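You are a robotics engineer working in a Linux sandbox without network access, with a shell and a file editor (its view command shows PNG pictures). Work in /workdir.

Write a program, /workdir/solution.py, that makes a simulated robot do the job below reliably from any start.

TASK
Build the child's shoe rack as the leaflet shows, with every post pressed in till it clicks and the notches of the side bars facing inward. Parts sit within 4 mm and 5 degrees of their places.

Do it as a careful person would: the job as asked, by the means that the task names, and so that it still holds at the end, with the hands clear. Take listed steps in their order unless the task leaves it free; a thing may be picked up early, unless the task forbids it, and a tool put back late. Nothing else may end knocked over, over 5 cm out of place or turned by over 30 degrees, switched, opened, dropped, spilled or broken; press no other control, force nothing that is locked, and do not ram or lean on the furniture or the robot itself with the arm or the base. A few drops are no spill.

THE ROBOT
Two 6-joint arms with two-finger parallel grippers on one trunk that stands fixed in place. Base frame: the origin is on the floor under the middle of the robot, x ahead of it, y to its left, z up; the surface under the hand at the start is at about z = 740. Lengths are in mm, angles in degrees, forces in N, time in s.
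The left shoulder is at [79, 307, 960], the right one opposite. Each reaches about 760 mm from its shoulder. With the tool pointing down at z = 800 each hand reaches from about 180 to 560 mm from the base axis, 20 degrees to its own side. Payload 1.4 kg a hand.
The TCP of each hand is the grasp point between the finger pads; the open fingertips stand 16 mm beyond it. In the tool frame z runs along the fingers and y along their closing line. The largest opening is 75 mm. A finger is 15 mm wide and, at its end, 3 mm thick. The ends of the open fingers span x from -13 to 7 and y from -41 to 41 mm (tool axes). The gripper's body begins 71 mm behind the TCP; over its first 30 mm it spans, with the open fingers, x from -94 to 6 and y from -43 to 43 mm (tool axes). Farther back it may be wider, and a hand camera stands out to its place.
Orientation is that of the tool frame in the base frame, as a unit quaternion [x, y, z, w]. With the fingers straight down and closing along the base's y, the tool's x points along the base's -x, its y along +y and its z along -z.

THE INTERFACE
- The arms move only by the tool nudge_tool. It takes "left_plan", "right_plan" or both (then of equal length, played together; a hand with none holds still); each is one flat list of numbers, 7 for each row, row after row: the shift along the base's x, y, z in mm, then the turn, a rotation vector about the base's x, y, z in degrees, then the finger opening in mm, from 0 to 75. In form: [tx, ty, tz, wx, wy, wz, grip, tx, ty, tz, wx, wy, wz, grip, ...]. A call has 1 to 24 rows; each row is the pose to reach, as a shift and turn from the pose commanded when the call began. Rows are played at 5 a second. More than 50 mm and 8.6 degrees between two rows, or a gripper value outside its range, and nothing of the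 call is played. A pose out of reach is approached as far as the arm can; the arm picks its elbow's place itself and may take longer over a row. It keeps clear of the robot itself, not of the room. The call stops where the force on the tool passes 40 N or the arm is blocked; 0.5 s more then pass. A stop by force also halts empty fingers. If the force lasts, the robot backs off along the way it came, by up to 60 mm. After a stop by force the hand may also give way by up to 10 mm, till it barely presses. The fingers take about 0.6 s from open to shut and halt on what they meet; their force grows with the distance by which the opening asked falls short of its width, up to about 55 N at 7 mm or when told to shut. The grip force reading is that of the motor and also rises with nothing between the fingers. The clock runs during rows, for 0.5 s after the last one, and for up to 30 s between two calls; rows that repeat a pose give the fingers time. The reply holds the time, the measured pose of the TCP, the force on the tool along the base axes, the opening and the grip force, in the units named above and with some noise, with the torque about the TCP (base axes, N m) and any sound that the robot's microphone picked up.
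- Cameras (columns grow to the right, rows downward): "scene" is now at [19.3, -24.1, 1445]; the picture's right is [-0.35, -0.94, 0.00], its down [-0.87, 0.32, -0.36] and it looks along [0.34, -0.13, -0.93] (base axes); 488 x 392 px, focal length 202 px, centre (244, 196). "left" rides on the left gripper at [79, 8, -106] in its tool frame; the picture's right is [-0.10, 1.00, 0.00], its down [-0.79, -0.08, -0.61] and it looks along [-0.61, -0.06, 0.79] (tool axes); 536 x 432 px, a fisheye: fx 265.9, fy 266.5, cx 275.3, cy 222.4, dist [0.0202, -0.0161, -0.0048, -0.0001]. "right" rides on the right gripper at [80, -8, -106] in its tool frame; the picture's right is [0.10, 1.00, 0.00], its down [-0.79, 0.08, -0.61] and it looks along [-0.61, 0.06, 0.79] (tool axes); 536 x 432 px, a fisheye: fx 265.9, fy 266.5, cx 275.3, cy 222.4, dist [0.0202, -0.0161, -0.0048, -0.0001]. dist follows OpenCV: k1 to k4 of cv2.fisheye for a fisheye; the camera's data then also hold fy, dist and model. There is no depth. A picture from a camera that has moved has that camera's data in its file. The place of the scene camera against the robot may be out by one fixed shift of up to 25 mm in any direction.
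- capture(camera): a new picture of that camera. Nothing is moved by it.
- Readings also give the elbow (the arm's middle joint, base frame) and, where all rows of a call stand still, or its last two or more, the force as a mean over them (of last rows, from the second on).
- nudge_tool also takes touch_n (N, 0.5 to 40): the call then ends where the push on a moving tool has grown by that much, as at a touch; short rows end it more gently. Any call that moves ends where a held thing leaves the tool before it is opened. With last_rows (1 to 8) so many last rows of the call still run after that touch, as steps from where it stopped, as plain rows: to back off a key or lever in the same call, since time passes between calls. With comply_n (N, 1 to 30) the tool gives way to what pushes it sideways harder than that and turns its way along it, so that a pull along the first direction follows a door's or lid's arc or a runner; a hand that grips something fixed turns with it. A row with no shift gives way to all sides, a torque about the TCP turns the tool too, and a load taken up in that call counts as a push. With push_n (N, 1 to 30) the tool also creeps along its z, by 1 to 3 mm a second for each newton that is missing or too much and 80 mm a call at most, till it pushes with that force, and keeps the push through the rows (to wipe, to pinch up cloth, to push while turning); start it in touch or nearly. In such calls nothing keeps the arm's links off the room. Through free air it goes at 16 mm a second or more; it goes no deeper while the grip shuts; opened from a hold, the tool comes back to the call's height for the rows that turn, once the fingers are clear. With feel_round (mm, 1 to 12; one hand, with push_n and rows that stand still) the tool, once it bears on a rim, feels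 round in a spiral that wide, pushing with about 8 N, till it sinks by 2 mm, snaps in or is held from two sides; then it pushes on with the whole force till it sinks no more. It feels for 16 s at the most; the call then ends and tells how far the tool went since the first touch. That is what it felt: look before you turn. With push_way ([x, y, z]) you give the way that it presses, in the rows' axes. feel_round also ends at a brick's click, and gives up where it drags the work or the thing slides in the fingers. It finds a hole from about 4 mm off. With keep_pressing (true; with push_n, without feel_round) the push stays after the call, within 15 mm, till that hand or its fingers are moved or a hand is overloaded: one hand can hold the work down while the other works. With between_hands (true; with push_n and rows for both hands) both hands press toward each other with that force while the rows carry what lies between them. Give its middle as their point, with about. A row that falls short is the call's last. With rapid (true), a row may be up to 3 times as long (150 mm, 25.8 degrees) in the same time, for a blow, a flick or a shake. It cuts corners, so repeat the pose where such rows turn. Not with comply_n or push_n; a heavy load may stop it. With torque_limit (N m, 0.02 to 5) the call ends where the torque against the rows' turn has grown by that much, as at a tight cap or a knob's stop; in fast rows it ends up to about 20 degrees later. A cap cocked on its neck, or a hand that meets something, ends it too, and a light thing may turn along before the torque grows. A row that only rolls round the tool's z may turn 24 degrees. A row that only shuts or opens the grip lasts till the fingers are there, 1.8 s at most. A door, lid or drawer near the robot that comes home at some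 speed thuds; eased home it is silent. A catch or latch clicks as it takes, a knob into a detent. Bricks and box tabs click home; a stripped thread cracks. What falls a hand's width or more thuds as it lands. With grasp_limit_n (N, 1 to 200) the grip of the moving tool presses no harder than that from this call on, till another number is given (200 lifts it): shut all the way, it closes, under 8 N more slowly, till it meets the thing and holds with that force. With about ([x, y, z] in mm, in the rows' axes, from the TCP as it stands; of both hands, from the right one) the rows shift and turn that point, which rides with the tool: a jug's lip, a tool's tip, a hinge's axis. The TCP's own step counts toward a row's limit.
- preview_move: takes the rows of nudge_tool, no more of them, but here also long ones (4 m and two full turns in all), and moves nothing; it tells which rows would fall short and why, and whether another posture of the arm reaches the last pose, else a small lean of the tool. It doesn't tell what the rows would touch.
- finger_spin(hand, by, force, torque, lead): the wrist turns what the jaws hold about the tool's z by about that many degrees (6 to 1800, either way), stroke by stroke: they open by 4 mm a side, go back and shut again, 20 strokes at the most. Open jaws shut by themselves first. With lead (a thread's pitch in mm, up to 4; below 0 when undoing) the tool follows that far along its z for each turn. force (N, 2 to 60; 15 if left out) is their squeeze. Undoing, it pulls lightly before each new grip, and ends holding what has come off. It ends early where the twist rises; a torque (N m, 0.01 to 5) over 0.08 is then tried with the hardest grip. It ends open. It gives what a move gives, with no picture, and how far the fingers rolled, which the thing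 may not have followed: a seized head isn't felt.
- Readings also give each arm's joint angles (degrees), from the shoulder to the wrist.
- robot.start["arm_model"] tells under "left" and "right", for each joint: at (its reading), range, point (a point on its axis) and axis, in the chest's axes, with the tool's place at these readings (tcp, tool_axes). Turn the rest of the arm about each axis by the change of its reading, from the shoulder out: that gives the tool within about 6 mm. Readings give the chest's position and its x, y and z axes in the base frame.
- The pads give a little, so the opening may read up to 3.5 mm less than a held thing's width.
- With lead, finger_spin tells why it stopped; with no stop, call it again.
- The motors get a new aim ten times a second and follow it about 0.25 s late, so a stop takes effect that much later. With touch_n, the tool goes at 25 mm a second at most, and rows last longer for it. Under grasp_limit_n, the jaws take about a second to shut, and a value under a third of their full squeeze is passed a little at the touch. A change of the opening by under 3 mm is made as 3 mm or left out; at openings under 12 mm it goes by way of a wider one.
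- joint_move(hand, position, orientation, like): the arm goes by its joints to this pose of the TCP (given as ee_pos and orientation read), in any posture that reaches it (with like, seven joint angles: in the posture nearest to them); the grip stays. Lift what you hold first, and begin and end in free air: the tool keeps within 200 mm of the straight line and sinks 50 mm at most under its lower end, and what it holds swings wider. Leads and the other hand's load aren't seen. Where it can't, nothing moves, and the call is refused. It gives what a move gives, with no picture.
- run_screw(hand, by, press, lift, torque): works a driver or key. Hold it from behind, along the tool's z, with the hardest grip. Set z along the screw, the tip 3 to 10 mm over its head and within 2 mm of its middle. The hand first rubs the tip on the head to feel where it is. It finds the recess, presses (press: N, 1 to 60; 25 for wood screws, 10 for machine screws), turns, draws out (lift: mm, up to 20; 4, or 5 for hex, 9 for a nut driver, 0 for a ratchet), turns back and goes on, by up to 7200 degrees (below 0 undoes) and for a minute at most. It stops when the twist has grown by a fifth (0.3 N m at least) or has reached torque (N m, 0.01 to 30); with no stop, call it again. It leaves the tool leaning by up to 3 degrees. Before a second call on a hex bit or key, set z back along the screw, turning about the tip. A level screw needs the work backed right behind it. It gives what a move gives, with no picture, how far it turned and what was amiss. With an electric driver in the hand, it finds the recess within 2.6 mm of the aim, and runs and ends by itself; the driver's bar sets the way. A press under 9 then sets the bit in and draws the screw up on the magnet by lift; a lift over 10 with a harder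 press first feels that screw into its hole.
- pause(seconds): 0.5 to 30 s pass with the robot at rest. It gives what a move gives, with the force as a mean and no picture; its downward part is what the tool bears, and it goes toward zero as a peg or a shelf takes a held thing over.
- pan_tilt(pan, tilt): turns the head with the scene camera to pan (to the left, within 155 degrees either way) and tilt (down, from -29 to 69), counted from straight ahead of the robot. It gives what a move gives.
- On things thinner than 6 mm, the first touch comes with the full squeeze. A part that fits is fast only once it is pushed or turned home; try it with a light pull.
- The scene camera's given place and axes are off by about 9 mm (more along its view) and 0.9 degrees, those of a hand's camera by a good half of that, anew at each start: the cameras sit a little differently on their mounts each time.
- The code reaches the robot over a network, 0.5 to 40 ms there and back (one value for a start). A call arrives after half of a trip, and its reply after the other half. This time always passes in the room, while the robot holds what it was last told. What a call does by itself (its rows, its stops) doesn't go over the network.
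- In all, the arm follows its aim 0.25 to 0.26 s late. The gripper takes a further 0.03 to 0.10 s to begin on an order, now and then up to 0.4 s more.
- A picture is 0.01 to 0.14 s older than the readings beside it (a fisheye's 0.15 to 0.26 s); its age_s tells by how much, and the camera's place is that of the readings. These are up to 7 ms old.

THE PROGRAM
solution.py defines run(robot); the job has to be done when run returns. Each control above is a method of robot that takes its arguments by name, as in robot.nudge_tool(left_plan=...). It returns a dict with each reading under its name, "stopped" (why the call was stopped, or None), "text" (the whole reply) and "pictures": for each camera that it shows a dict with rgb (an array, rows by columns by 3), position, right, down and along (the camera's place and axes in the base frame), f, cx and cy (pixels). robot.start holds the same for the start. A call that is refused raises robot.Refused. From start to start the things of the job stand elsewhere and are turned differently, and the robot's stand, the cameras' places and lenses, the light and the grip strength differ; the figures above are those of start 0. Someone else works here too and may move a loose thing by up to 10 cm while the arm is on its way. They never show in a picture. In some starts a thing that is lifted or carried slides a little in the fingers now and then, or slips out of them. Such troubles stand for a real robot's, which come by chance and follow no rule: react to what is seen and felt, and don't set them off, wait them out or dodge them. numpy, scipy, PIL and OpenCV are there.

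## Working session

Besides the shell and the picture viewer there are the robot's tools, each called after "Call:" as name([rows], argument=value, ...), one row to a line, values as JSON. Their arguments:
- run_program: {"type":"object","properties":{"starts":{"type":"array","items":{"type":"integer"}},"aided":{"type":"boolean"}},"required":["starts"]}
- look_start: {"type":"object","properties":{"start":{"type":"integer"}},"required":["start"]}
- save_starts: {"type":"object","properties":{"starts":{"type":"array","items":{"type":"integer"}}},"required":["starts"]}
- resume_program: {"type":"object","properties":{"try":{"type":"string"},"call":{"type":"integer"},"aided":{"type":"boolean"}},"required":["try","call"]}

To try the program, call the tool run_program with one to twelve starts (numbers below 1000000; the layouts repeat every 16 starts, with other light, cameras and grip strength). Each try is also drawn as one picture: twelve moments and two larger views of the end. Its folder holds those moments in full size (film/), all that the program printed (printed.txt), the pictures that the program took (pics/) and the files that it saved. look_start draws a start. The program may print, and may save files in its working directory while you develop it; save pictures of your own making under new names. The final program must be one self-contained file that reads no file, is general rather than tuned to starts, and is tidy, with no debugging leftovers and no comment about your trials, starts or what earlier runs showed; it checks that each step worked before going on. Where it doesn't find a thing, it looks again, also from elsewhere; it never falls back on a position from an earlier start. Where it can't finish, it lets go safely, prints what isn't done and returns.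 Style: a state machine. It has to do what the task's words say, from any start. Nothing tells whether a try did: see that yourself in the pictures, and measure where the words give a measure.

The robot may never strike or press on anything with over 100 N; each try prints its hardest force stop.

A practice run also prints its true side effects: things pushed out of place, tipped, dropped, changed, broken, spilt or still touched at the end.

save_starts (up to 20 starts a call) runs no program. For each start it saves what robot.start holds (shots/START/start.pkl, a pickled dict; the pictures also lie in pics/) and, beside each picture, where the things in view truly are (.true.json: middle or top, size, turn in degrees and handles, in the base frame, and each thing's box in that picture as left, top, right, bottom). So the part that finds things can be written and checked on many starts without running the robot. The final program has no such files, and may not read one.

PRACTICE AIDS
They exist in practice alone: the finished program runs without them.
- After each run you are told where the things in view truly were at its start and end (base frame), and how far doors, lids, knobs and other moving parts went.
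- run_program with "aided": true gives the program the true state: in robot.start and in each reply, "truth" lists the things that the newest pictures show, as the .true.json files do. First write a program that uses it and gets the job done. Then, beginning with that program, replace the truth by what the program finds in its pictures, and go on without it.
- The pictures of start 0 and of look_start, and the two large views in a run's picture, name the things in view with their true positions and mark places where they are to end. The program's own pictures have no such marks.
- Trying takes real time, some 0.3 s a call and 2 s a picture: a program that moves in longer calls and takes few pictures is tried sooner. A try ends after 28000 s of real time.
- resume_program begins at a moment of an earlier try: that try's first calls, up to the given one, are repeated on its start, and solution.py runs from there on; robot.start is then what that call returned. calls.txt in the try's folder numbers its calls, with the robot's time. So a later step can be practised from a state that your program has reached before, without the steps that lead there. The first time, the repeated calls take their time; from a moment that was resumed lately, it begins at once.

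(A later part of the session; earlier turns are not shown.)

```bash
cd /workdir && cat dev/fake.py
```

```text
from common import *
import traceback
LAY=pickle.load(open('/workdir/dev/layouts.pkl','rb'))
class Fake:
    class Refused(Exception): pass
    def __init__(s,n):
        s.start=pickle.load(open(f'/workdir/shots/{n}/start.pkl','rb')); s.k={h:Kinematics(s.start,h) for h in HANDS}
        s.q={h:np.array(s.start[h+'_joint angles'])[JOINTS]*DEG for h in HANDS}; s.cmd={h:s.k[h].forward(s.q[h]) for h in HANDS}; s.w={h:75. for h in HANDS}; s.calls=s.pics=s.rows=0; s.pressing=False; s.worst=(99,); s.rng=np.random.default_rng(n)
    def preview_move(s,**kw): return {'text':'every row is in reach'}
    def capture(s,camera): s.pics+=1; return {'pictures':s.start['pictures']}
    def nudge_tool(s,**kw):
        (k,plan),=kw.items(); h=k[:-5]; rows=np.reshape(plan,(-1,7)); s.calls+=1; s.rows+=len(rows); kin=s.k[h]; arm=s.job.arms[h]; last=s.cmd[h]; b=s.job.belief
        assert len(rows)<=24 and np.isfinite(rows).all()
        noise=s.rng.normal(0,.35,3)
        for r in rows:
            T=pose(expm(r[3:6]*DEG)@s.cmd[h][:3,:3],s.cmd[h][:3,3]+r[:3]+noise); d=between(last,T); last=T
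            assert norm(d[:3])<50 and norm(d[3:])<8.6*DEG,d
            a=kin.inverse(T)
            if kin.margin(a)<-0.5 and (np.isnan(a).any() or np.minimum(a-kin.limits[:,0],kin.limits[:,1]-a).min()<0): print('   ROW OUT OF REACH',s.job.state,h,a/DEG); a=np.nan_to_num(a,nan=0)+np.isnan(a)*s.q[h]
            f=Arm.FRICTION+np.eye(6)[1]*.085*DEG*abs(kin.weight_torque(s.q[h])[1]); a=a-(arm.rest(s.q[h])-arm.middle-s.q[h])
            if not s.pressing: s.q[h]=np.clip(s.q[h],a-f,a+f)
            if s.job.room.low is not None and not s.pressing:
                m=s.job.move; ig=[m.part] if m and not m.part.hand==h else []
                c=s.job.room.clearance(h,s.q[h]+b.joint_error(h,s.q[h],arm.sides),s.w[h],None,ig)
                if c<s.worst[0]: s.worst=(round(float(c)),s.job.state,s.job.seat.name,h)
        s.cmd[h]=last; g=rows[-1,6]
        if g>0: s.w[h]=g
        elif s.w[h]>28:
            p=s.job.move.part; y=np.abs(s.k[h].forward(s.q[h])[:3,1]@b.where(p)[:3,:3]); s.w[h]=(p.kind.width if p.kind.round or y[0]>y[2] else 25)-3
        return s.pause(0)
    def pause(s,seconds):
        r={'text':'','stopped':None}
        for h in HANDS:
            T=s.k[h].forward(s.q[h]); q=np.zeros(7); q[JOINTS]=s.q[h]/DEG
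            r.update({h+'_joint angles':q,h+'_ee_pos':T[:3,3],h+'_orientation':Rotation.from_matrix(T[:3,:3]).as_quat(),h+'_grip_width':s.w[h]})
        return r
def run(n,flip=0,verbose=False,prepare=None):
    L=LAY[n]; rb=Fake(n); job=rb.job=Job(rb); b=job.belief; t0=time.time(); log=[]
    def discover(view,depths):
        if b.shelf.pose is None: b.put(b.shelf,L['shelf'],spread(1,.1))
        elif b.things[1].pose is None:
            for t,k in zip(b.things[1:3],('block','holder')):
                b.put(t,L[k],spread(1,.1)); kind,slots,d=STORES[t.kind]
                for p,x in zip(b.of(kind),slots[::-1]): b.put(p,t.pose@x,d,t)
            for p,x in zip(b.of(RAIL)[::-1],L['loose rails']): b.put(p,x,spread(1,.1))
            for kind,k in((MIDDLE_BAR,'middle'),(TOP_BAR,'top')):
                for i,(p,x) in enumerate(zip(b.of(kind),L[k])): b.put(p,x@turn('z',180*(flip>>i&1)),spread(1,.1))
            if prepare: prepare(job)
    def follow(view,t):
        if t.kind is RAIL and (t.hand or t.base is b.shelf): return
        X=inv(b.camera(view.name))@b.where(t); P,o=job.sight.outline(view,t.kind,X,job.sight.surroundings(view.name,[t]))
        if len(P)<12: return
        uv,nn,mv=view.linearise(X,P,o); J=(nn[:,None]@mv)[:,0]; H=J.T@J*4*min(1,80/len(J)); H=np.linalg.inv(np.eye(6)+H@(spread([.9,.9,.3],.15) if t.kind is RAIL else spread(.2,.15)))@H
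        b.observe_thing(view.name,t,Fit(X,H,np.zeros(6),1,len(P))); t.seen+=1
    bare=job.sight.bareness
    def bareness(v,*a):
        v.rgb=v.rgb*0+np.float32([50,150,150] if a[0].kind is MIDDLE_BAR else [200,100,30]); r=[.2 for _ in bare(v,*a)]; log.append('b%d'%len(r)); return r
    job.sight.bareness=bareness; job.sight.discover=discover; job.sight.follow=follow; job.sight.back_of_table=lambda v:L['wall'][[0,2]]; job.sight.find_fingers=lambda h,v:True
    for a in job.arms.values():
        def press(q,p,f,a=a): rb.pressing=True; Arm.press(a,q,p,f); a.clicks+=1
        def relax(q,a=a): Arm.relax(a,q); rb.pressing=False
        a.press,a.relax=press,relax
    for name in 'survey choose review search pick carry hand_over set_down fit lay secure press check_bar check_rails recover finish'.split():
        def wrap(name=name,f=getattr(job,name)):
            job.state=name; t=time.time(); m=job.move
            if name in('pick','hand_over','set_down','fit','lay'): log.append((m.part.kind.name[0].upper() if name=='pick' else '')+name[0]+m.hand[0]+('%.0f'%m.cost if name in('pick','fit') else ''))
            r=f()
            if verbose: print('  ',job.seat.name,name,'%.1fs'%(time.time()-t),rb.calls,rb.pics,job.move and (job.move.hand,round(job.move.cost,1),job.move.tool[:3,3],job.move.tool[:3,2]))
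            return r
        setattr(job,name,wrap)
    try: job.run()
    except Exception: traceback.print_exc()
    print(f'L{n}',f'{time.time()-t0:.0f}s calls',rb.calls,'pics',rb.pics,'rows',rb.rows,'worst',rb.worst,' '.join(log),flush=True)
    return job
if __name__=='__main__':
    for a in sys.argv[2:]: run(int(a),int(sys.argv[1][0]),'v' in sys.argv[1])
    import resource; print('MB',resource.getrusage(resource.RUSAGE_SELF).ru_maxrss//1024)
```

```bash
cd /workdir && ls /tmp/r83_* && python dev/t84.py | head -70
```

```text
/tmp/r83_24.2.pkl
/tmp/r83_24.6.pkl
2226
px 0 0.7 125 narrow pct [0.32 0.36 0.48 0.6 ] shift>5: 0.072 and gain>.1: 0.064
px 0.7 1 697 narrow pct [0.36 0.43 0.51 0.59] shift>5: 0.030 and gain>.1: 0.022
px 1 1.4 1029 narrow pct [0.32 0.4  0.48 0.57] shift>5: 0.033 and gain>.1: 0.018
px 1.4 3 375 narrow pct [0.26 0.33 0.42 0.53] shift>5: 0.067 and gain>.1: 0.024
24.2 607 far L off 10 0.42 0.40 4.32 0.96 18.00 0.75
24.2 607 far R off 10 0.26 0.58 16.60 0.72 20.00 0.75
24.2 618 far L off 10 0.34 0.44 15.46 1.21 32.00 0.41
24.2 618 far R off 10 0.40 0.57 13.87 0.97 21.00 0.41
24.2 618 mid L off 13 0.26 0.34 9.64 1.10 32.00 0.47
24.2 618 mid R off 13 0.18 0.70 18.15 0.85 17.00 0.47
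24.2 622 far L off 10 0.24 0.55 19.42 1.16 22.00 0.46
24.2 622 far R off 10 0.46 0.47 1.22 0.98 30.00 0.46
24.2 622 mid L off 13 0.33 0.31 2.80 1.02 32.00 0.53
24.2 622 mid R off 13 0.11 0.53 20.81 0.85 32.00 0.53
24.2 626 far L off 10 0.34 0.60 15.23 0.91 32.00 0.39
24.2 626 far R off 10 0.37 0.64 17.16 0.83 32.00 0.39
24.2 626 mid L off 13 0.29 0.27 3.40 0.79 32.00 0.47
24.2 626 mid R off 13 0.09 0.68 20.00 0.69 32.00 0.47
24.2 630 far R off 10 0.17 0.54 14.92 0.95 32.00 1.00
24.2 630 mid R off 13 0.16 0.55 14.37 0.93 32.00 0.96
24.2 633 far L off 10 0.27 0.56 10.05 1.12 32.00 0.32
24.2 633 far R off 10 0.36 0.57 17.57 1.02 31.00 0.32
24.2 633 mid L off 13 0.39 0.40 4.21 0.99 32.00 0.37
24.2 633 mid R off 13 0.31 0.67 18.39 0.88 31.00 0.37
24.2 639 far R off 10 0.22 0.60 19.23 0.87 21.00 0.90
24.2 643 far R off 10 0.12 0.63 19.52 0.98 28.00 0.91
24.2 651 far R off 10 0.30 0.59 15.64 0.85 13.00 0.94
24.2 663 far L off 10 0.38 0.48 5.26 1.00 16.00 0.05
24.2 666 far L off 10 0.28 0.63 9.55 1.09 16.00 0.26
24.2 670 far L off 10 0.19 0.25 3.35 1.49 31.00 0.51
24.2 670 far R off 10 0.26 0.47 15.72 1.16 32.00 0.51
24.2 674 far L off 10 0.34 0.40 8.75 1.40 32.00 0.33
24.2 674 far R off 10 0.27 0.45 14.68 1.15 32.00 0.33
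24.6 602 far R off 8 0.14 0.55 17.20 0.71 32.00 0.67
24.6 612 far L off 8 0.35 0.36 5.18 1.04 31.00 0.45
24.6 616 far L off 8 0.40 0.45 4.62 1.54 32.00 0.48
24.6 616 far R off 8 0.13 0.52 16.63 1.30 32.00 0.48
24.6 620 far L off 8 0.46 0.44 4.87 0.97 32.00 0.32
24.6 620 far R off 8 0.42 0.42 0.96 0.96 32.00 0.32
24.6 627 far L off 8 0.49 0.48 4.14 1.38 32.00 0.48
24.6 627 far R off 8 0.15 0.52 16.01 1.16 32.00 0.48
24.6 657 far L off 41 0.48 0.51 5.62 1.25 15.00 0.18
24.6 657 far R off 41 0.39 0.58 7.65 0.96 16.00 0.18
24.6 661 far L off 41 0.22 0.37 13.74 1.31 32.00 0.36
24.6 661 far R off 41 0.25 0.33 4.34 1.08 32.00 0.36
24.6 665 far L off 41 -0.02 0.43 18.69 1.70 32.00 0.47
24.6 665 far R off 41 0.09 0.27 6.94 1.39 32.00 0.47
24.6 669 far L off 41 0.01 0.01 0.21 0.85 17.00 0.65
24.6 669 far R off 41 0.01 0.07 4.39 1.10 32.00 0.65
```

```bash
cd /workdir && cat > dev/x.py <<'EOF'
from ed import sub
sub('src/h_job.py',
'''        arm.shove(self.goal(entry, [-14, 0, 0]))
        arm.shove(self.goal(place, [-5, 0, -2]))
        if self.height() > 11:
            raise Trouble("the rail doesn't go in")
        return "secure"
''','''        arm.shove(self.goal(entry, [-12, 0, 0]))
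        arm.shove(self.goal(place, [-4, 0, -2]))
        if self.height() > 11:
            raise Trouble("the rail doesn't go in")
        arm.shove(self.goal(place, [-1, 0, 2]))
        return "secure"
''',
'''        self.let_go(move, -UP)
        belief.unsettle(belief.shelf, 1 if''','''        self.let_go(move, way_in("pick", move.tool))
        belief.unsettle(belief.shelf, 1 if''',
('    def empty_notches','    # Taking hold.'),'''    def poll_rails(self, seats):
        """For both halves of the rail in each seat, the sum of what views from several sides say for and against it."""
        belief, eyes, votes = self.belief, [], np.zeros((len(seats), 2))
        for rise, hand in itertools.product((0.9, 0.65, 2.5, 1.2), HANDS):
            halves = [[apply(belief.shelf.pose @ seat.pose, np.outer([50, 140], way)) for way in (UP, -UP)] for seat in seats]
            points = np.array(halves)[(votes > -0.5) & (votes < 0.1)].reshape(-1, 3)
            if not len(points):
                break
            view = self.look_at(hand, points, 250, across=3 * unit(belief.shelf.pose[:3, 1] + rise * UP), unlike=eyes)
            eyes.append(belief.camera(hand)[:3, 3])
            if view and not belief.shelf.misses:
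                votes += [self.sight.vote_on_rail(view, seat.part, belief.shelf.pose @ seat.pose) for seat in seats]
        return votes

''',
('    def check_rails','    def recover'),'''    def check_rails(self):
        """Looks whether the rails lie in their notches. One that rides on a bar, or is gone, is to be laid anew."""
        belief = self.belief
        seats = [seat for step in self.steps if self.seat in step for seat in step if not seat.done]
        astray = []
        for seat, (left, right) in zip(seats, self.poll_rails(seats) < -0.35):
            seat.done = not (left or right) or seat.tries > 3
            if not seat.done:
                lean, rail = int(left) - int(right), seat.part
                place = shifted(seat.pose, [4 * lean, 0, 12 - 5 * abs(lean)]) @ turn("y", -2.5 * lean)
                belief.put(rail, belief.shelf.pose @ place, spread([2.5, 5, 2], [1.8, 1, 0.1]), belief.shelf)
                rail.built = False
                seat.empty()
                astray.append(seat)
            elif left or right:
                print(f"{seat.name}: laid several times, but it is not sure that it lies in its notches")
        if astray:
            self.seat = astray[0]
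            for hand in HANDS:
                self.look(hand)
            raise Trouble("the rail doesn't lie in its notches")
        return "choose"

''')
sub('src/d_sight.py',
('    def bareness','    def from_above'),'''    def vote_on_rail(self, view, rail, T):
        """For each half of a rail at T: above nil if its edges show there, below if they show better elsewhere or not at all."""
        X, votes = inv(self.belief.camera(view.name)) @ T, []
        eye, close = inv(X)[:3, 3], np.array([[2, 1.6], [1.6, 2]])
        points, side = RAIL.shape.outline(eye, view.focal[0])[0], unit(np.cross(UP, eye))
        points = points[view.shows(apply(X, points))]
        points = points[self.unhidden(apply(X, points), apply(X, points), None, *self.surroundings(view.name, [rail]))]
        for way in (1, -1):
            half = points[np.abs(way * points[:, 2] - 93) < 53]
            if len(half) < 12 or np.ptp(half[:, 2]) < 50:
                votes.append(0)
                continue
            lever = 0.5 + way * np.array([half[:, 2].min(), half[:, 2].max()]) / RAIL.length
            here, anywhere = (view.rod_sides(X, half, side, close + k * np.outer(lever, lever))[1] for k in (0, 100))
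            votes.append(np.clip(here - max(0.38, anywhere - 0.08), -0.16, 0.08))
        return votes

''',
'''        A rail in the air or on the rack mirrors too much to be made out.''','''        A rail in the air or in its notches mirrors too much to be of use.''',
'(thing.hand or thing.base is belief.shelf):','(thing.hand or thing.built):')
sub('dev/trace.py',
('_bare, _height','def height'),'''_vote, _height = Sight.vote_on_rail, Job.height
def vote(s, view, rail, place):
    r = _vote(s, view, rail, place); log('       vote', apply(inv(s.belief.shelf.pose), place[:3, 3]), '%.2f %.2f' % tuple(r)); return r
''','Sight.bareness, Job.height = bare, height','Sight.vote_on_rail, Job.height = vote, height')
sub('dev/fake.py',
('    bare=job.sight.bareness','job.sight.discover=discover'),'''    vote=job.sight.vote_on_rail
    def vote_on_rail(v,*a):
        r=[.08*(x!=0) for x in vote(v,*a)]; log.append('v%d%d'%(r[0]>0,r[1]>0)); return r
    job.sight.vote_on_rail=vote_on_rail; ''',
'(t.hand or t.base is b.shelf): return','(t.hand or t.built): return')
EOF
(cd dev && python x.py) && cat > dev/t85.py <<'EOF'
from common import *
np.set_printoptions(precision=1)
for run in sys.argv[1:]:
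    f=folder(run); seen=set()
    for a in sorted(glob.glob(f+'/snaps/state*_choose.pkl'),key=number):
        job=snap(run,number(a),'choose'); b=job.belief
        seats = next((left for left in ([s for s in step if not s.done] for step in job.steps) if left), None)
        if not seats or seats[0].name in seen and seats[0].kind is not RAIL: continue
        if seats[0].kind is not RAIL and seen and len(seats)<4: continue
        seen.add(seats[0].name)
        rails=job.loose(RAIL)
        if not rails: continue
        now=[job.planner.easiest(r,'pick').cost for r in rails]
        filled=[s for s in itertools.chain(*job.steps[:5]) if not s.part]
        with job.room.foreseen(filled,(POST,)+BARS): later=[job.planner.easiest(r,'pick').cost for r in rails]
        print(run,number(a),seats[0].name,' '.join('%s%d %.1f/%.1f'%('H' if r.base else 'L',b.things.index(r),n,l) for r,n,l in zip(rails,now,later)))
    print('shelf',b.shelf.pose[:3,3],[ (r.pose[:3,3],r.pose[:3,2]) for r in rails])
EOF
python dev/t85.py 24.7 24.5
```

```text
24.7 29 lower far left post H15 1.2/1.2 H16 0.5/0.5 H17 2.6/2.6 H18 2.6/2.6 H19 0.5/0.5 H20 0.5/0.5
24.7 261 lower far rail H15 1.1/1.1 H16 0.4/0.4 H17 2.5/2.5 H18 2.5/2.5 H19 0.4/0.4 L20 inf/inf
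24.7 281 lower far rail H15 1.1/1.1 H16 0.4/0.4 H17 2.5/2.5 H18 2.6/2.6 L20 inf/inf
24.7 300 lower far rail H15 1.1/1.1 H17 2.5/2.5 H18 2.6/2.6 L20 inf/inf
24.7 320 lower far rail H17 2.5/2.5 H18 2.6/2.6 L20 inf/inf
24.7 329 upper far left post H17 2.5/2.5 H18 2.6/2.6 L20 inf/inf
24.7 561 upper far rail H17 2.5/2.5 H18 2.5/2.5 L20 inf/inf
24.7 581 upper far rail H18 2.5/2.5 L20 inf/inf
24.7 603 upper far rail L20 inf/inf
shelf [427.7 -13.4 739.5] [(array([593.8, 470.6, 743. ]), array([-0.,  1.,  0.]))]
24.5 29 lower far left post H15 0.8/0.8 H16 0.5/0.5 H17 2.7/2.7 H18 2.6/2.9 H19 0.5/0.5 H20 0.5/2.6
24.5 265 lower far rail H15 0.5/0.5 H16 0.5/0.5 H17 2.6/2.6 H18 2.6/2.8 H19 0.4/0.4 H20 2.6/2.6
24.5 284 lower far rail H15 0.5/0.5 H16 0.5/0.5 H17 2.6/2.6 H18 2.6/2.8 H20 2.6/2.6
24.5 303 lower far rail H15 0.8/0.8 H17 2.6/2.6 H18 2.6/2.8 H20 2.6/2.6
24.5 322 lower far rail H17 2.6/2.6 H18 2.6/2.9 H20 2.6/2.6
24.5 345 upper far left post H17 2.6/2.6 H18 2.6/2.9 H20 2.6/2.6
24.5 630 upper far rail H17 2.7/2.9 H18 3.1/3.0 H20 3.1/2.7
24.5 651 upper far rail H17 2.7/2.7 H18 2.8/2.8
24.5 671 upper far rail H18 3.5/3.8
shelf [307.6 -76.6 740.1] []
```

```bash
cd /workdir && cat > dev/t86.py <<'EOF'
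from common import *
np.set_printoptions(precision=1)
f=folder(sys.argv[1]); last=None
for a in sorted(glob.glob(f+'/snaps/look*.pkl'),key=number):
    n=number(a); job=load_obj(a); b=job.belief; r=b.things[int(sys.argv[2])]
    s=(r.pose is not None and tuple((r.pose[:3,3]/6).round()),r.base and r.base.kind.name,r.misses)
    tr=[(x['centre'],x['yaw']) for x in truth_of(f,n) if x['name']=='rack rail' and x['centre'][2]<752]
    if s!=last or n<30: print(n,r.pose is not None and (r.pose[:3,3],r.pose[:3,2]),s[1:],'true loose',tr,'window',job.room.window)
    last=s
print(b.things[2].pose)
EOF
python dev/t86.py 24.7 20 | head -50; python - <<'EOF'
import pickle,numpy as np
np.set_printoptions(precision=1,suppress=True)
L=pickle.load(open('/workdir/dev/layouts.pkl','rb'))
for n in range(16): print(n,[(x[:3,3],x[:3,2]) for x in L[n]['loose rails']],L[n]['wall'],L[n]['holder'][:3,3],L[n]['holder'][:2,0])
EOF
```

```text
8 False (None, 0) true loose [([272.0, -37.0, 746.0], -89.0)] window 597.5612659705675
12 False (None, 0) true loose [([272.0, -37.0, 746.0], -89.0)] window 597.5612659705675
16 False (None, 0) true loose [([272.0, -37.0, 746.0], -89.0)] window 597.5612659705675
20 False (None, 0) true loose [([272.0, -37.0, 746.0], -89.0)] window 597.5612659705675
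24 False (None, 0) true loose [([272.0, -37.0, 746.0], -89.0)] window 597.5612659705675
28 (array([ 378.4, -260. ,  758. ]), array([ 1., -0., -0.])) ('rail holder', 1) true loose [([272.0, -37.0, 746.0], -89.0)] window 597.5612659705675
32 (array([ 379.5, -259. ,  758. ]), array([ 1., -0., -0.])) ('rail holder', 2) true loose [([272.0, -37.0, 746.0], -89.0)] window 603.8885880284614
118 False (None, 0) true loose [([265.0, -29.0, 746.0], -89.0)] window 603.8885880284614
148 (array([589.5, 452.5, 746. ]), array([-0.,  1., -0.])) (None, 0) true loose [([265.0, -29.0, 746.0], -89.0)] window 603.8885880284614
224 (array([591.4, 452.5, 744.5]), array([-0.,  1.,  0.])) (None, 0) true loose [([265.0, -29.0, 746.0], -89.0)] window 603.8885880284614
375 (array([592.6, 474.9, 744. ]), array([-0.,  1.,  0.])) (None, 0) true loose [([265.0, -29.0, 746.0], -89.0)] window 603.8885880284614
420 (array([592.8, 470.9, 743.7]), array([-0.,  1.,  0.])) (None, 0) true loose [([265.0, -29.0, 746.0], -89.0)] window 603.8885880284614
[[   1.    -0.     0.   379.4]
 [   0.     1.     0.  -357.5]
 [  -0.    -0.     1.   740.3]
 [   0.     0.     0.     1. ]]
0 [] [ 560.  495. -164.] [ 325. -459.  740.] [1. 0.]
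1 [] [606. 541.  51.] [ 371. -244.  740.] [1. 0.]
2 [] [559. 494.  -7.] [ 324. -302.  740.] [1. 0.]
3 [] [ 710.  645. -113.] [ 475. -408.  740.] [1. 0.]
4 [] [710. 645. -64.] [ 475. -359.  740.] [1. 0.]
5 [] [ 560.  495. -114.] [ 325. -409.  740.] [1. 0.]
6 [] [710. 645.  36.] [ 475. -259.  740.] [1. 0.]
7 [(array([272., -37., 746.]), array([ 0., -1.,  0.]))] [ 610.  545. -104.] [ 375. -399.  740.] [1. 0.]
8 [] [659. 594. -28.] [ 424. -323.  740.] [1. 0.]
9 [] [648. 583. -30.] [ 413. -325.  740.] [1. 0.]
10 [] [ 606.  541. -127.] [ 371. -422.  740.] [1. 0.]
11 [] [695. 630. -87.] [ 460. -382.  740.] [1. 0.]
12 [] [551. 486. -21.] [ 316. -316.  740.] [1. 0.]
13 [] [706. 641. -81.] [ 471. -376.  740.] [1. 0.]
14 [] [652. 587. -27.] [ 417. -322.  740.] [1. 0.]
15 [] [599. 534. -35.] [ 364. -330.  740.] [1. 0.]
```

```bash
cd /workdir && cat > dev/t87.py <<'EOF'
from common import *
f=folder('24.7')
for n in (28,32,118):
    print(n,[(x['name'],x['centre'],x.get('size')) for x in truth_of(f,n) if 'rail' in x['name']])
ims=[]
for n in (20,24,28,32):
    ims.append(cv2.imread(f'{f}/over/{n:03d}.jpg'))
cv2.imwrite('/workdir/v/a.png',np.vstack([np.hstack(ims[:2]),np.hstack(ims[2:])]))
EOF
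python dev/t87.py; sed -n 1,40p runs/024_start7/trace.txt | grep -v '^      #' | cut -c1-260
```

```text
28 [('rack rail', [272.0, -37.0, 746.0], [320.0, 12.0, 12.0]), ('rack rail', [375.0, -299.0, 758.0], [320.0, 12.0, 12.0]), ('rack rail', [375.0, -339.0, 758.0], [320.0, 12.0, 12.0]), ('rack rail', [375.0, -379.0, 758.0], [320.0, 12.0, 12.0]), ('rack rail', [375.0, -419.0, 758.0], [320.0, 12.0, 12.0]), ('rack rail', [375.0, -459.0, 758.0], [320.0, 12.0, 12.0])]
32 [('rack rail', [272.0, -37.0, 746.0], [320.0, 12.0, 12.0]), ('rack rail', [375.0, -299.0, 758.0], [320.0, 12.0, 12.0]), ('rack rail', [375.0, -339.0, 758.0], [320.0, 12.0, 12.0]), ('rack rail', [375.0, -379.0, 758.0], [320.0, 12.0, 12.0]), ('rack rail', [375.0, -419.0, 758.0], [320.0, 12.0, 12.0]), ('rack rail', [375.0, -459.0, 758.0], [320.0, 12.0, 12.0])]
118 [('rack rail', [265.0, -29.0, 746.0], [320.0, 12.0, 12.0]), ('rack rail', [375.0, -299.0, 758.0], [320.0, 12.0, 12.0]), ('rack rail', [375.0, -339.0, 758.0], [320.0, 12.0, 12.0]), ('rack rail', [375.0, -379.0, 758.0], [320.0, 12.0, 12.0]), ('rack rail', [375.0, -419.0, 758.0], [320.0, 12.0, 12.0]), ('rack rail', [375.0, -459.0, 758.0], [320.0, 12.0, 12.0])]
#0 survey: lower far left post 
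    look #8 left 3.1s known 11 sh0:96/428 mi11:91/122 po1:93/69 po5:113/58 po6:100/80 po4:119/52 po10:101/37 po3:117/39 po7:81/38 | shelf [ 4.1 -1.1  0. ]
    look #12 left 2.3s known 14 sh0:96/157 mi11:87/122 po1:90/42 po5:118/52 po6:116/52 po9:115/55 po10:118/55 mi12:69/144 to13:100/135 to14:83/146 | shelf [ 1.6 -4.4  0. ]
    look #16 left 0.7s known 14 to14:99/130 mi11:97/151 to13:100/129 mi12:99/105 sh0:100/44 po1:93/82 po3:106/82 po4:104/82 po7:92/82 po8:100/82 po5:111/71 po6:87/78 po9:87/46 | shelf [ 4.2 -2.9  0. ]
    look #20 right 0.8s known 14 sh0:99/386 to14:96/91 | shelf [ 3.7 -3.8  0. ]
    look #24 right 1.4s known 21 sh0:99/319 ra2:98/129 ra15:89/99 ra16:90/99 ra17:82/99 ra18:81/99 ra19:77/97 ra20:6/90 | shelf [ 4.6 -3.1 -0.1]
    look #28 right 0.7s known 21 sh0:95/231 ra2:100/109 to14:99/78 mi11:60/92 to13:99/78 mi12:88/66 ra18:86/98 ra19:66/99 ra20:7/99 ra15:90/59 ra16:85/83 ra17:79/90 | shelf [ 5.3 -1.9 -0. ]
#29 choose: lower far left post 
#29 pick: lower far left post ('left', 6.1, array([281.2, 429.3, 765. ]), array([-0.,  0., -1.]))
    look #32 left 0.3s known 21 mi12:91/97 to13:100/38 po1:81/31 po6:115/20 | shelf [ 4.6 -1.1 -0. ]; middle bar [ 5.  -1.5  0.1]
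#37 carry: lower far left post 
#37 set_down: lower far left post ('left', 5.4, array([287.6, 413.2, 766.1]), array([-0.,  0., -1.]))
    look #41 left 0.3s known 21 mi12:100/51 to13:71/31 po1:95/55 po6:122/34 po5:115/25 po10:111/24 po9:119/33 | shelf [ 4.7 -1.2 -0. ]; middle bar [ 4.5 -2.1  0.5]
#47 choose: lower far left post 
#47 pick: lower far left post ('left', 6.5, array([319.8, 250.2, 765. ]), array([-0.,  0., -1.]))
    look #50 left 0.5s known 21 sh0:73/117 mi11:100/137 to13:100/106 mi12:98/109 to14:100/87 po1:53/30 | shelf [ 4.3 -0.9 -0. ]; middle bar [ 3.7 -1.7  0. ]
#54 carry: lower far left post 
#54 set_down: lower far left post ('left', 5.5, array([282.2,  27.3, 764. ]), array([-0., -0., -1.]))
```

View /workdir/v/a.png

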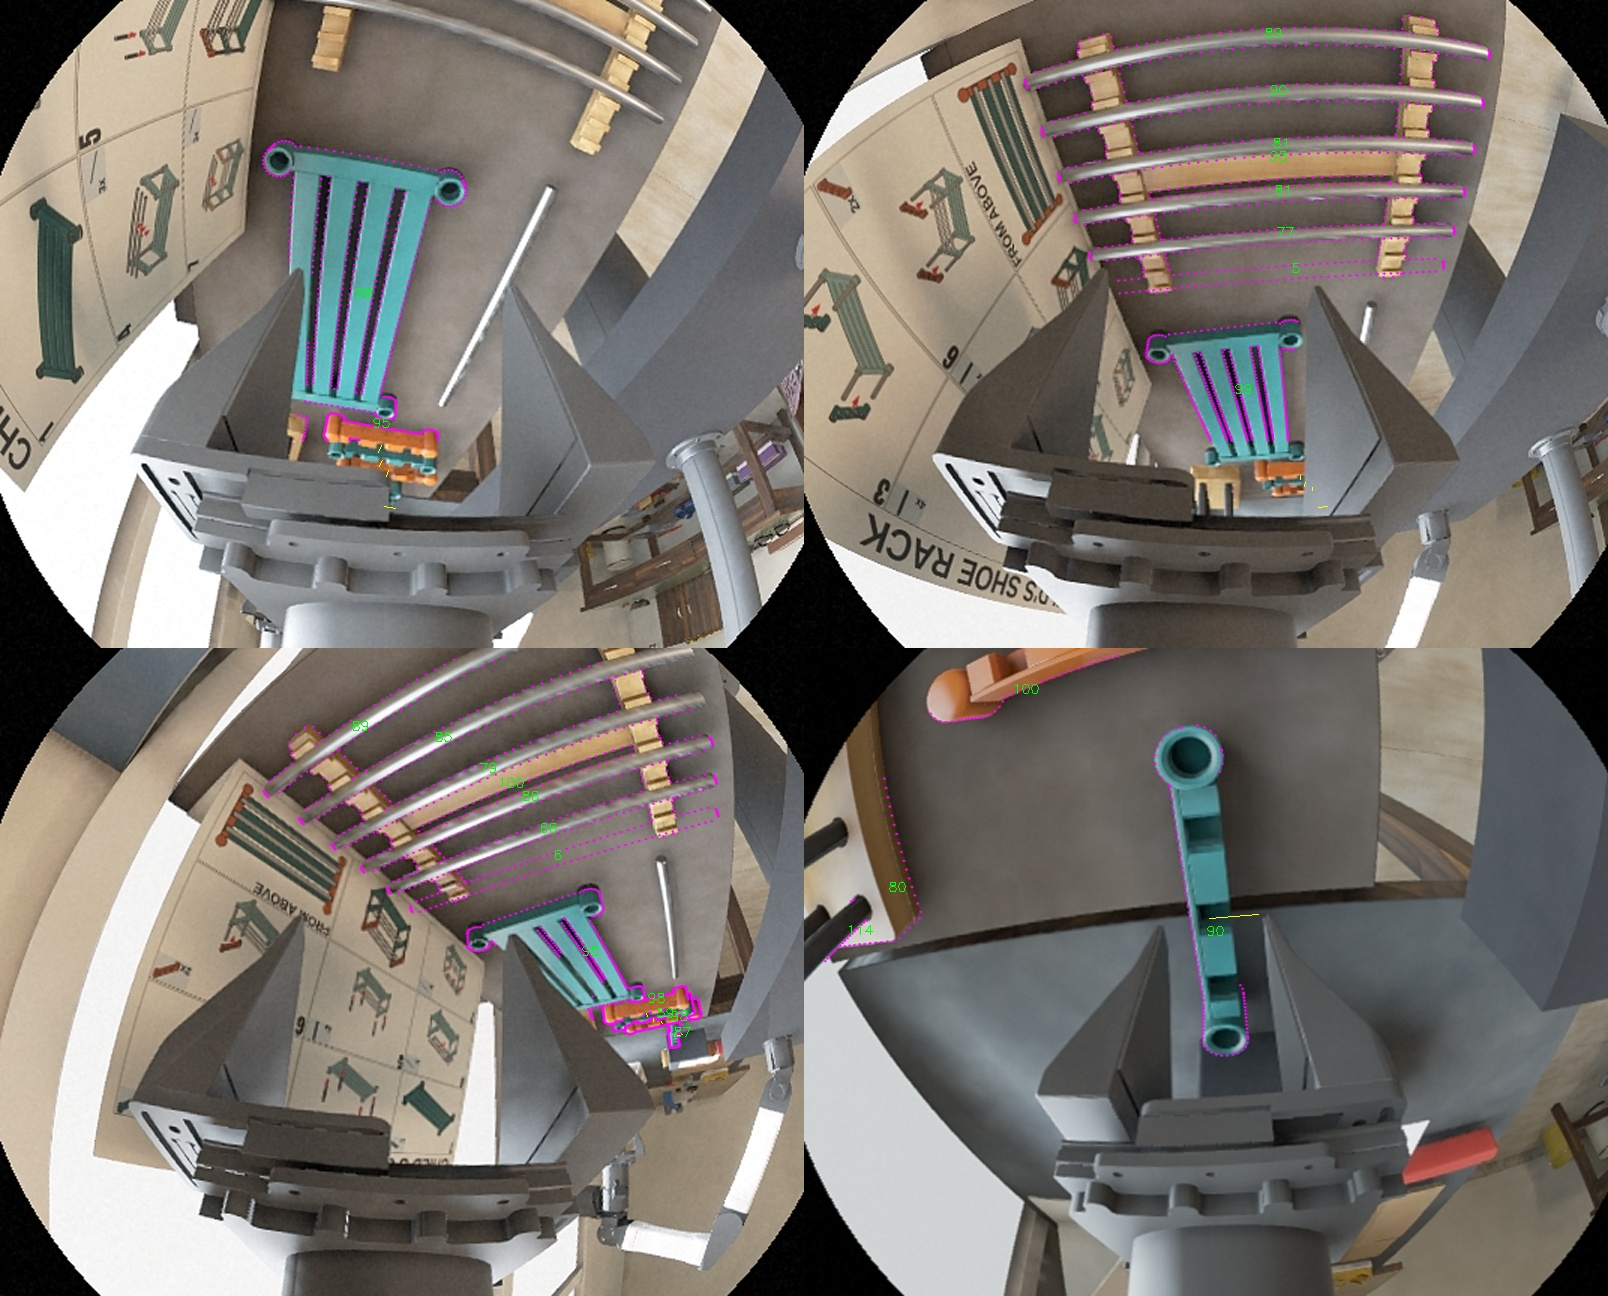

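```bash
cd /workdir && grep -c ' secure: .* post' runs/02[234]*/trace.txt | tr '\n' ' ' | sed 's/runs\///g;s/\/trace.txt//g'; echo; grep -n ' press: \|missed its socket' runs/02[234]*/trace.txt | cut -c1-120; grep -h 'press [0-9]' runs/02[234]*/trace.txt | sort | uniq -c
```

```text
022_start1:8 022_start10:8 022_start14:8 022_start4:8 022_start6:8 022_start7:4 022_start8:9 022_start9:8 023_start0:0 023_start11:0 023_start12:0 023_start13:0 023_start14:0 023_start15:0 023_start2:0 023_start3:0 023_start5:0 023_start6:0 023_start7:0 023_start9:0 024_start0:8 024_start11:8 024_start12:8 024_start13:8 024_start14:8 024_start15:8 024_start2:8 024_start3:8 024_start5:8 024_start6:8 024_start7:8 024_start9:4 
runs/022_start8/trace.txt:163:  TROUBLE the post has missed its socket
runs/024_start3/trace.txt:433:#378 press: upper far right post 
     68      press 10
    153      press 16
      6      press 20
      2      press 24
      1      press 28
      3      press 8
```

```bash
cd /workdir && cat > dev/x.py <<'EOF'
from ed import sub
sub('src/h_job.py',
'''        if part.kind is POST and not seat.done and not self.is_seen_in():
            seat.empty()
            raise Trouble("the post has missed its socket")
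''','''        if part.kind is POST and not seat.done and (seat.tries < 3 or not self.is_seen_in()):
            seat.empty()
            belief.unsettle(part, 2)
            raise Trouble("the post hasn't clicked")
''',
'''        return norm(self.misfit(part, belief.shelf.pose @ self.seat.pose)).max() < 7.5 and not belief.shelf.misses
''','''        gaps = self.misfit(part, belief.shelf.pose @ self.seat.pose) * ([3, 3, 1] if part.kind is POST else 1)
        return norm(gaps).max() < 7.5 and not belief.shelf.misses
''',
'''            if thing.misses >= 3 and thing.kind.width and not (thing.built or thing.hand):''',
'''            if thing.misses >= (3 if thing.seen else 1) and thing.kind.width and not (thing.built or thing.hand):''')
sub('src/d_sight.py',
'np.r_[noise, (0.5 + pixel) * (1 + (kind is RAIL))]','np.r_[noise, (0.5 + pixel) * (1 + (kind is RAIL)) + 0.3 * abs(shift)]',
'''            finds = [self.locate(view, missing[0], *place) for place in self.candidates(view, missing[0], depths)]
''','''            places = [place for place in self.candidates(view, missing[0], depths) if place[0] < depths[1] - 50]
            finds = [self.locate(view, missing[0], *place) for place in places]
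''')
EOF
(cd dev && python x.py) && cat dev/t75.py && (time python dev/t66.py pq 24.3 24.0 24.5 24.12) 2>&1 | tail -5
```

```text
from common import *
# re-filters the survey with the present code
np.set_printoptions(precision=1)
IM={}
def survey(run):
    f=folder(run); ev=events(f); first=next(i for i,a in enumerate(ev) if 'look' in os.path.basename(a))
    looks=list(itertools.takewhile(lambda x:'look' in os.path.basename(x),ev[first:])); job=load_obj(looks[0]); b=job.belief; views={h:[] for h in HANDS}
    for a in job.arms.values(): a.wait=lambda:None
    for h in HANDS:
        g=f'{f}/pics/000_{h}'; p=json.load(open(g+'.json')); p['rgb']=cv2.imread(g+'.png')[:,:,::-1]
        if not os.environ.get('NF'): job.sight.find_fingers(h,[View(h,p)])
    f0=job.sight.follow; F={}
    def follow(v,t): F[t]=r=f0(v,t); return r
    job.sight.follow=follow; truth={}
    for l in looks:
        n=number(l); j=load_obj(l); h,pic=picture(f,n); F.clear()
        for hand in HANDS:
            if norm(j.belief.q[hand]-b.q[hand])>1e-6: b.moved(hand,j.belief.q[hand],j.belief.lean[hand],j.belief.opening[hand])
        class R:
            def capture(s,camera): return {'pictures':{h:pic}}
        job.robot=R(); views[h].append(job.look(h))
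        IM[n]=overlay(job.sight,views[h][-1],fits=F,s=1.5)
        if len(views[h])==3: job.sight.find_fingers(h,views[h])
        print(run,n,h[0],len(b.known()),' '.join(f'{t.kind.name[:2]}{b.things.index(t)}:{r.share*100:.0f}' for t,r in F.items() if r and (t.kind.round or os.environ.get("ALL"))))
        if os.path.exists(f'{f}/snaps/truth{n:03d}.pkl'):
            for x in truth_of(f,n): truth[x['name'],tuple(x['centre'])]=x
    E=errors(b,truth.values())
    print('   ',' '.join(f'{n[5:7]}{d}' if d is not None else n+' none' for n,d,_ in E), 'misses',[t.misses for t in b.things])
for r in sys.argv[1:]:
    try: survey(r)
    except Exception as e: print(r,repr(e))

if os.environ.get('IM'): mont([IM[int(n)] for n in os.environ['IM'].split(',')],'/workdir/v/a.png',2,1)
mean [-0.28  0.11 -0.61  0.97  0.00] std [ 0.67  0.98  2.11  0.18  0.00] lateral rms 1.22 max 3.05

real	0m53.531s
user	0m53.905s
sys	0m0.775s
```

```bash
cd /workdir && python dev/t66.py p 24.3 | cut -c1-250; python dev/t75.py 24.7 | cut -c1-250
```

```text
24.3 lower far left post   l | 40l [-0.2  0.5 -0.9] u5.7 y0.0 | 44r [-0.1  0.5 -0.0] u0.9 y0.0 | 49l [-0.1  0.6  0.3] u1.9 y0.0 | 51r [-0.1  0.4 -0.7] u0.8 y0.0 OK
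24.3 lower far right post  r | 71r [-1.9  0.4  0.4] u5.8 y0.0 | 76l [ 0.8 -0.5  0.6] u1.0 y0.0 | 79r [ 0.8 -0.6 -0.3] u1.9 y0.0 | 81l [-0.0 -1.0 -0.6] u0.9 y0.0 OK
24.3 lower near left post  l | 98l [-0.0 -1.2  0.1] u5.6 y0.0 | 102r [ 0.2 -0.4 -0.4] u0.8 y0.0 | 107l [ 0.4 -0.9 -0.7] u1.8 y0.0 | 109r [ 0.3 -0.4 -0.8] u0.8 y0.0 OK
24.3 lower near right post l | 129l [ 0.9 -0.1  1.2] u5.6 y0.0 | 133r [ 0.1  0.1  0.6] u1.1 y0.0 | 139l [-0.4 -0.4  0.3] u1.9 y0.0 | 141r [-0.5 -0.4  1.0] u1.0 y0.0 OK
24.3 upper far left post   l | 304l [-0.2  0.7  1.3] u5.6 y0.0 | 308r [ 0.2 -1.9 -1.5] u1.0 y0.0 | 311l [-0.3 -2.0 -1.1] u1.9 y0.0 | 313r [-0.2 -2.3 -1.1] u0.9 y0.0 | 316r [-0.7 -2.2 -0.5] u1.0 y0.0 OK
24.3 upper far right post  r OK
24.3 upper near left post  l OK
mean [-0.21 -0.73 -0.31  0.91  0.00] std [ 0.37  0.89  0.67  0.10  0.00] lateral rms 1.23 max 2.36
24.7 8 l 11 po5:113 po6:98 po10:99 po4:119 po3:117 po7:81
24.7 12 l 14 po5:118 po6:115 po9:115 po10:117
24.7 16 l 14 po3:106 po4:103 po7:92 po8:100 po5:111 po6:88 po9:86
24.7 20 r 14 
24.7 24 r 20 ra15:89 ra16:89 ra17:82 ra18:81 ra19:77 ra20:6
24.7 28 r 20 ra18:85 ra19:66 ra15:90 ra16:85 ra17:79
    m [ 5.1 -2.  -0. ] e [ 6.1 -2.5  0. ] e [ 5.4 -2.5 -0. ] ra[ 107. -262.   12.] ra[ 4. -0.  0.] ra[ 4.  -0.2  0. ] id[ 6.  -2.3  0.2] id[ 5.  -2.1  0.2] ra[ 3.8 -0.1  0.1] ra[ 3.7 -0.1  0.1] ra[ 3.6 -0.2  0.1] po[ 5.5 -2.4 -0.1] po[ 5.7 -2.3 -0.1]
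```

```bash
cd /workdir && sed -i 's/            if not c: continue/            if not c: line+=f" | {n}{h[0]} inhand {p.pose[:3,3]} uz{job.unsure(p,[2]):.1f}"; continue/' dev/t66.py && python dev/t66.py p 24.3 | grep 'upper far right\|upper near' | cut -c1-350; sed -n 395,436p runs/024_start3/trace.txt | grep -v '^      #' | cut -c1-200
```

```text
24.3 upper far right post  r OK
24.3 upper near left post  l OK
    look #350 right 0.2s known 21 mi12:100/48 ra2:99/79 po9:94/64 ra20:95/41 ra18:89/65 ra17:100/69 | shelf [-4.2 -6.2 -0.1]; post [ -6.6  -7.6 167.6]
       misfit [  0.6   0.5 -45.8] unsure 6.23
    look #354 left 0.2s known 21 mi12:97/138 ra2:85/85 po9:100/68 ra20:94/66 ra18:106/44 ra17:97/28 po4:77/38 po3:78/19 | shelf [-4.2 -6.2 -0.1]; post [-11.9  -5.4 168.7]
       misfit [  4.3  -0.9 -46.9] unsure 1.11
    look #358 left 0.2s known 21 mi12:100/101 sh0:95/21 ra2:93/41 po3:82/36 po9:73/69 ra20:93/46 ra18:96/21 | shelf [-4.  -6.3 -0.1]; post [-11.8  -5.7 153.6]
       misfit [  4.5  -0.8 -31.8] unsure 1.05
       hovered [ -0.1   1.2 -24.9]
    look #363 right 0.2s known 21 mi12:100/45 ra2:99/77 po9:72/76 ra20:99/39 ra18:94/67 ra17:103/69 | shelf [-4.  -6.3 -0. ]; post [ -6.   -8.  146.7]
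       misfit [ -0.1   1.2 -24.8] unsure 2.06
    look #365 left 0.2s known 21 mi12:100/97 sh0:91/22 ra2:93/41 po3:82/36 po9:68/74 ra20:91/47 ra18:100/21 | shelf [-3.9 -6.3 -0. ]; post [ -5.9  -8.1 146.7]
       misfit [ -0.3   1.3 -24.8] unsure 1.28
       hovered [  0.4  -1.  -26.1]
       height 7.4
       height 2.2
#368 secure: upper far right post 
     press 16
     press 20
     press 24
     press 28
    look #374 left 0.2s known 21 mi12:99/93 sh0:90/20 ra2:86/42 po9:63/65 po3:80/35 ra20:91/48 ra18:99/20 | shelf [-3.9 -5.9 -0. ]; post [-10.5  -6.7 123.7]
       misfit [ 3.9 -0.2 -1.8] unsure 2.80
#378 choose: upper far right post 
#378 press: upper far right post 
    look #380 right 0.2s known 21 mi12:100/43 ra2:100/78 po9:6/81 ra20:100/37 ra18:94/64 ra17:100/69 | shelf [-3.9 -5.7 -0. ]; post [ -6.5  -6.6 121.9]
```

```bash
cd /workdir && sed -i 's/            if norm(d)<30:/            if norm(d)>=30: line+=f" | {n}{h[0]} inhand {p.pose[:3,3]} uz{job.unsure(p,[2]):.1f}"\n            else:/' dev/t66.py && python dev/t66.py p 24.3 | grep 'upper far right\|upper near' | cut -c1-350; sed -i 's/sharp = (change >= maximum_filter(change, 9)) \& (change > max(0.2, 0.5 \* change.max()))/sharp = (change >= maximum_filter(change, 9)) \& (change > max(0.2, 0.35 * change.max()))/' src/d_sight.py;  python dev/t66.py p 24.3 | grep 'upper far right\|upper near' | cut -c1-350; python dev/t62.py 24.3:354,358
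```

```text
24.3 upper far right post  r | 350r inhand [13.4 -0.3 36.4] uz6.5 | 354l inhand [17.3 -0.4 32.8] uz6.3 | 358l inhand [20.9 -0.4 39.3] uz4.6 | 363r inhand [20.8 -0.4 39.4] uz4.9 | 365l inhand [21.8 -0.4 41.9] uz2.5 OK
24.3 upper near left post  l | 446l inhand [15.3 -0.0 36.1] uz5.3 | 450r inhand [14.1 -0.1 36.2] uz1.7 | 453l inhand [14.1 -0.1 36.3] uz2.3 | 455r inhand [14.4 -0.0 36.1] uz2.7 OK
24.3 upper far right post  r | 350r inhand [13.4 -0.3 36.4] uz6.5 | 354l inhand [17.7 -0.4 33.3] uz1.8 | 358l inhand [17.6 -0.4 33.5] uz1.3 | 363r inhand [17.6 -0.4 33.6] uz1.3 | 365l inhand [17.6 -0.4 33.6] uz1.1 OK
24.3 upper near left post  l | 446l inhand [15.3 -0.0 36.1] uz5.3 | 450r inhand [14.1 -0.1 36.2] uz1.7 | 453l inhand [14.1 -0.1 36.3] uz2.3 | 455r inhand [14.4 -0.0 36.1] uz2.7 OK
24.3 354 mi12:97/138 ra2:85/85 po9:100/68 ra20:94/66 ra18:106/44 ra17:98/28 po4:78/37 po3:78/19
24.3 358 mi12:100/101 sh0:95/21 ra2:93/41 po3:81/37 po9:73/69 ra20:93/46 ra18:95/22
```

View /workdir/v/a.png

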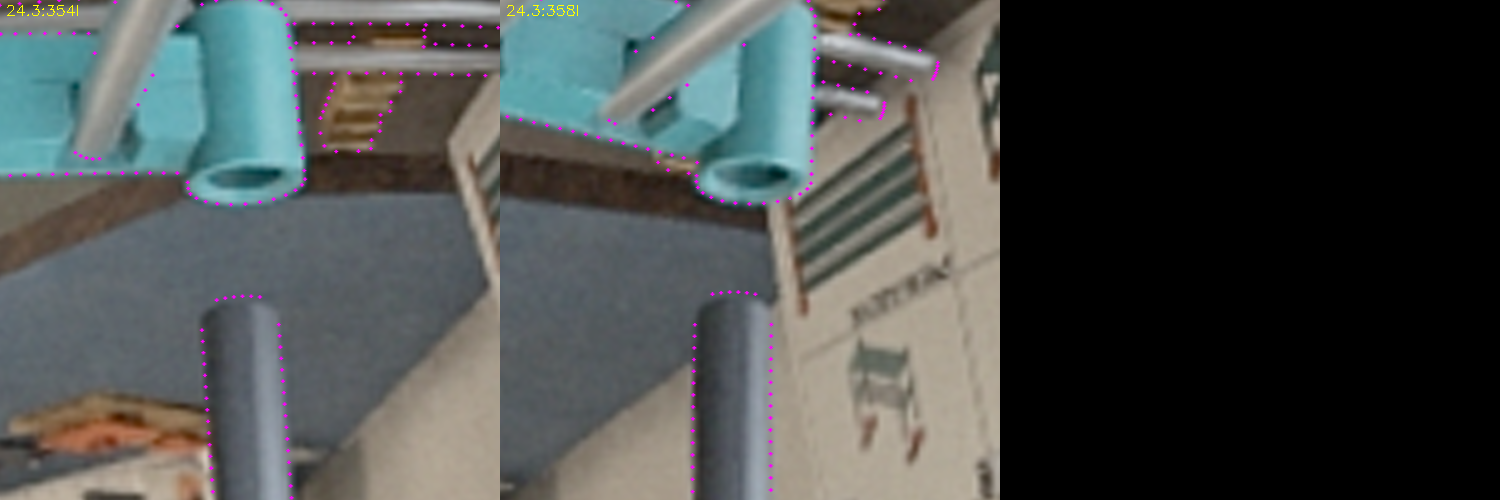

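```bash
cd /workdir && A="24.0 24.5 24.12 24.2 24.6 24.7 24.11 24.13 24.14 24.15 22.1 22.4 22.8 22.10" && python dev/t66.py pq $A | tail -1; sed -i 's/max(0.2, 0.35 \* change.max())/max(0.2, 0.5 * change.max())/' src/d_sight.py; python dev/t66.py pq $A | tail -1;  sed -i 's/max(0.2, 0.5 \* change.max())/max(0.2, 0.35 * change.max())/' src/d_sight.py
```

```text
mean [-0.13  0.20 -0.08  1.01  0.00] std [ 0.76  0.74  0.75  0.58  0.00] lateral rms 1.09 max 3.05
mean [-0.13  0.20 -0.25  1.01  0.00] std [ 0.76  0.74  1.34  0.58  0.00] lateral rms 1.09 max 3.05
```

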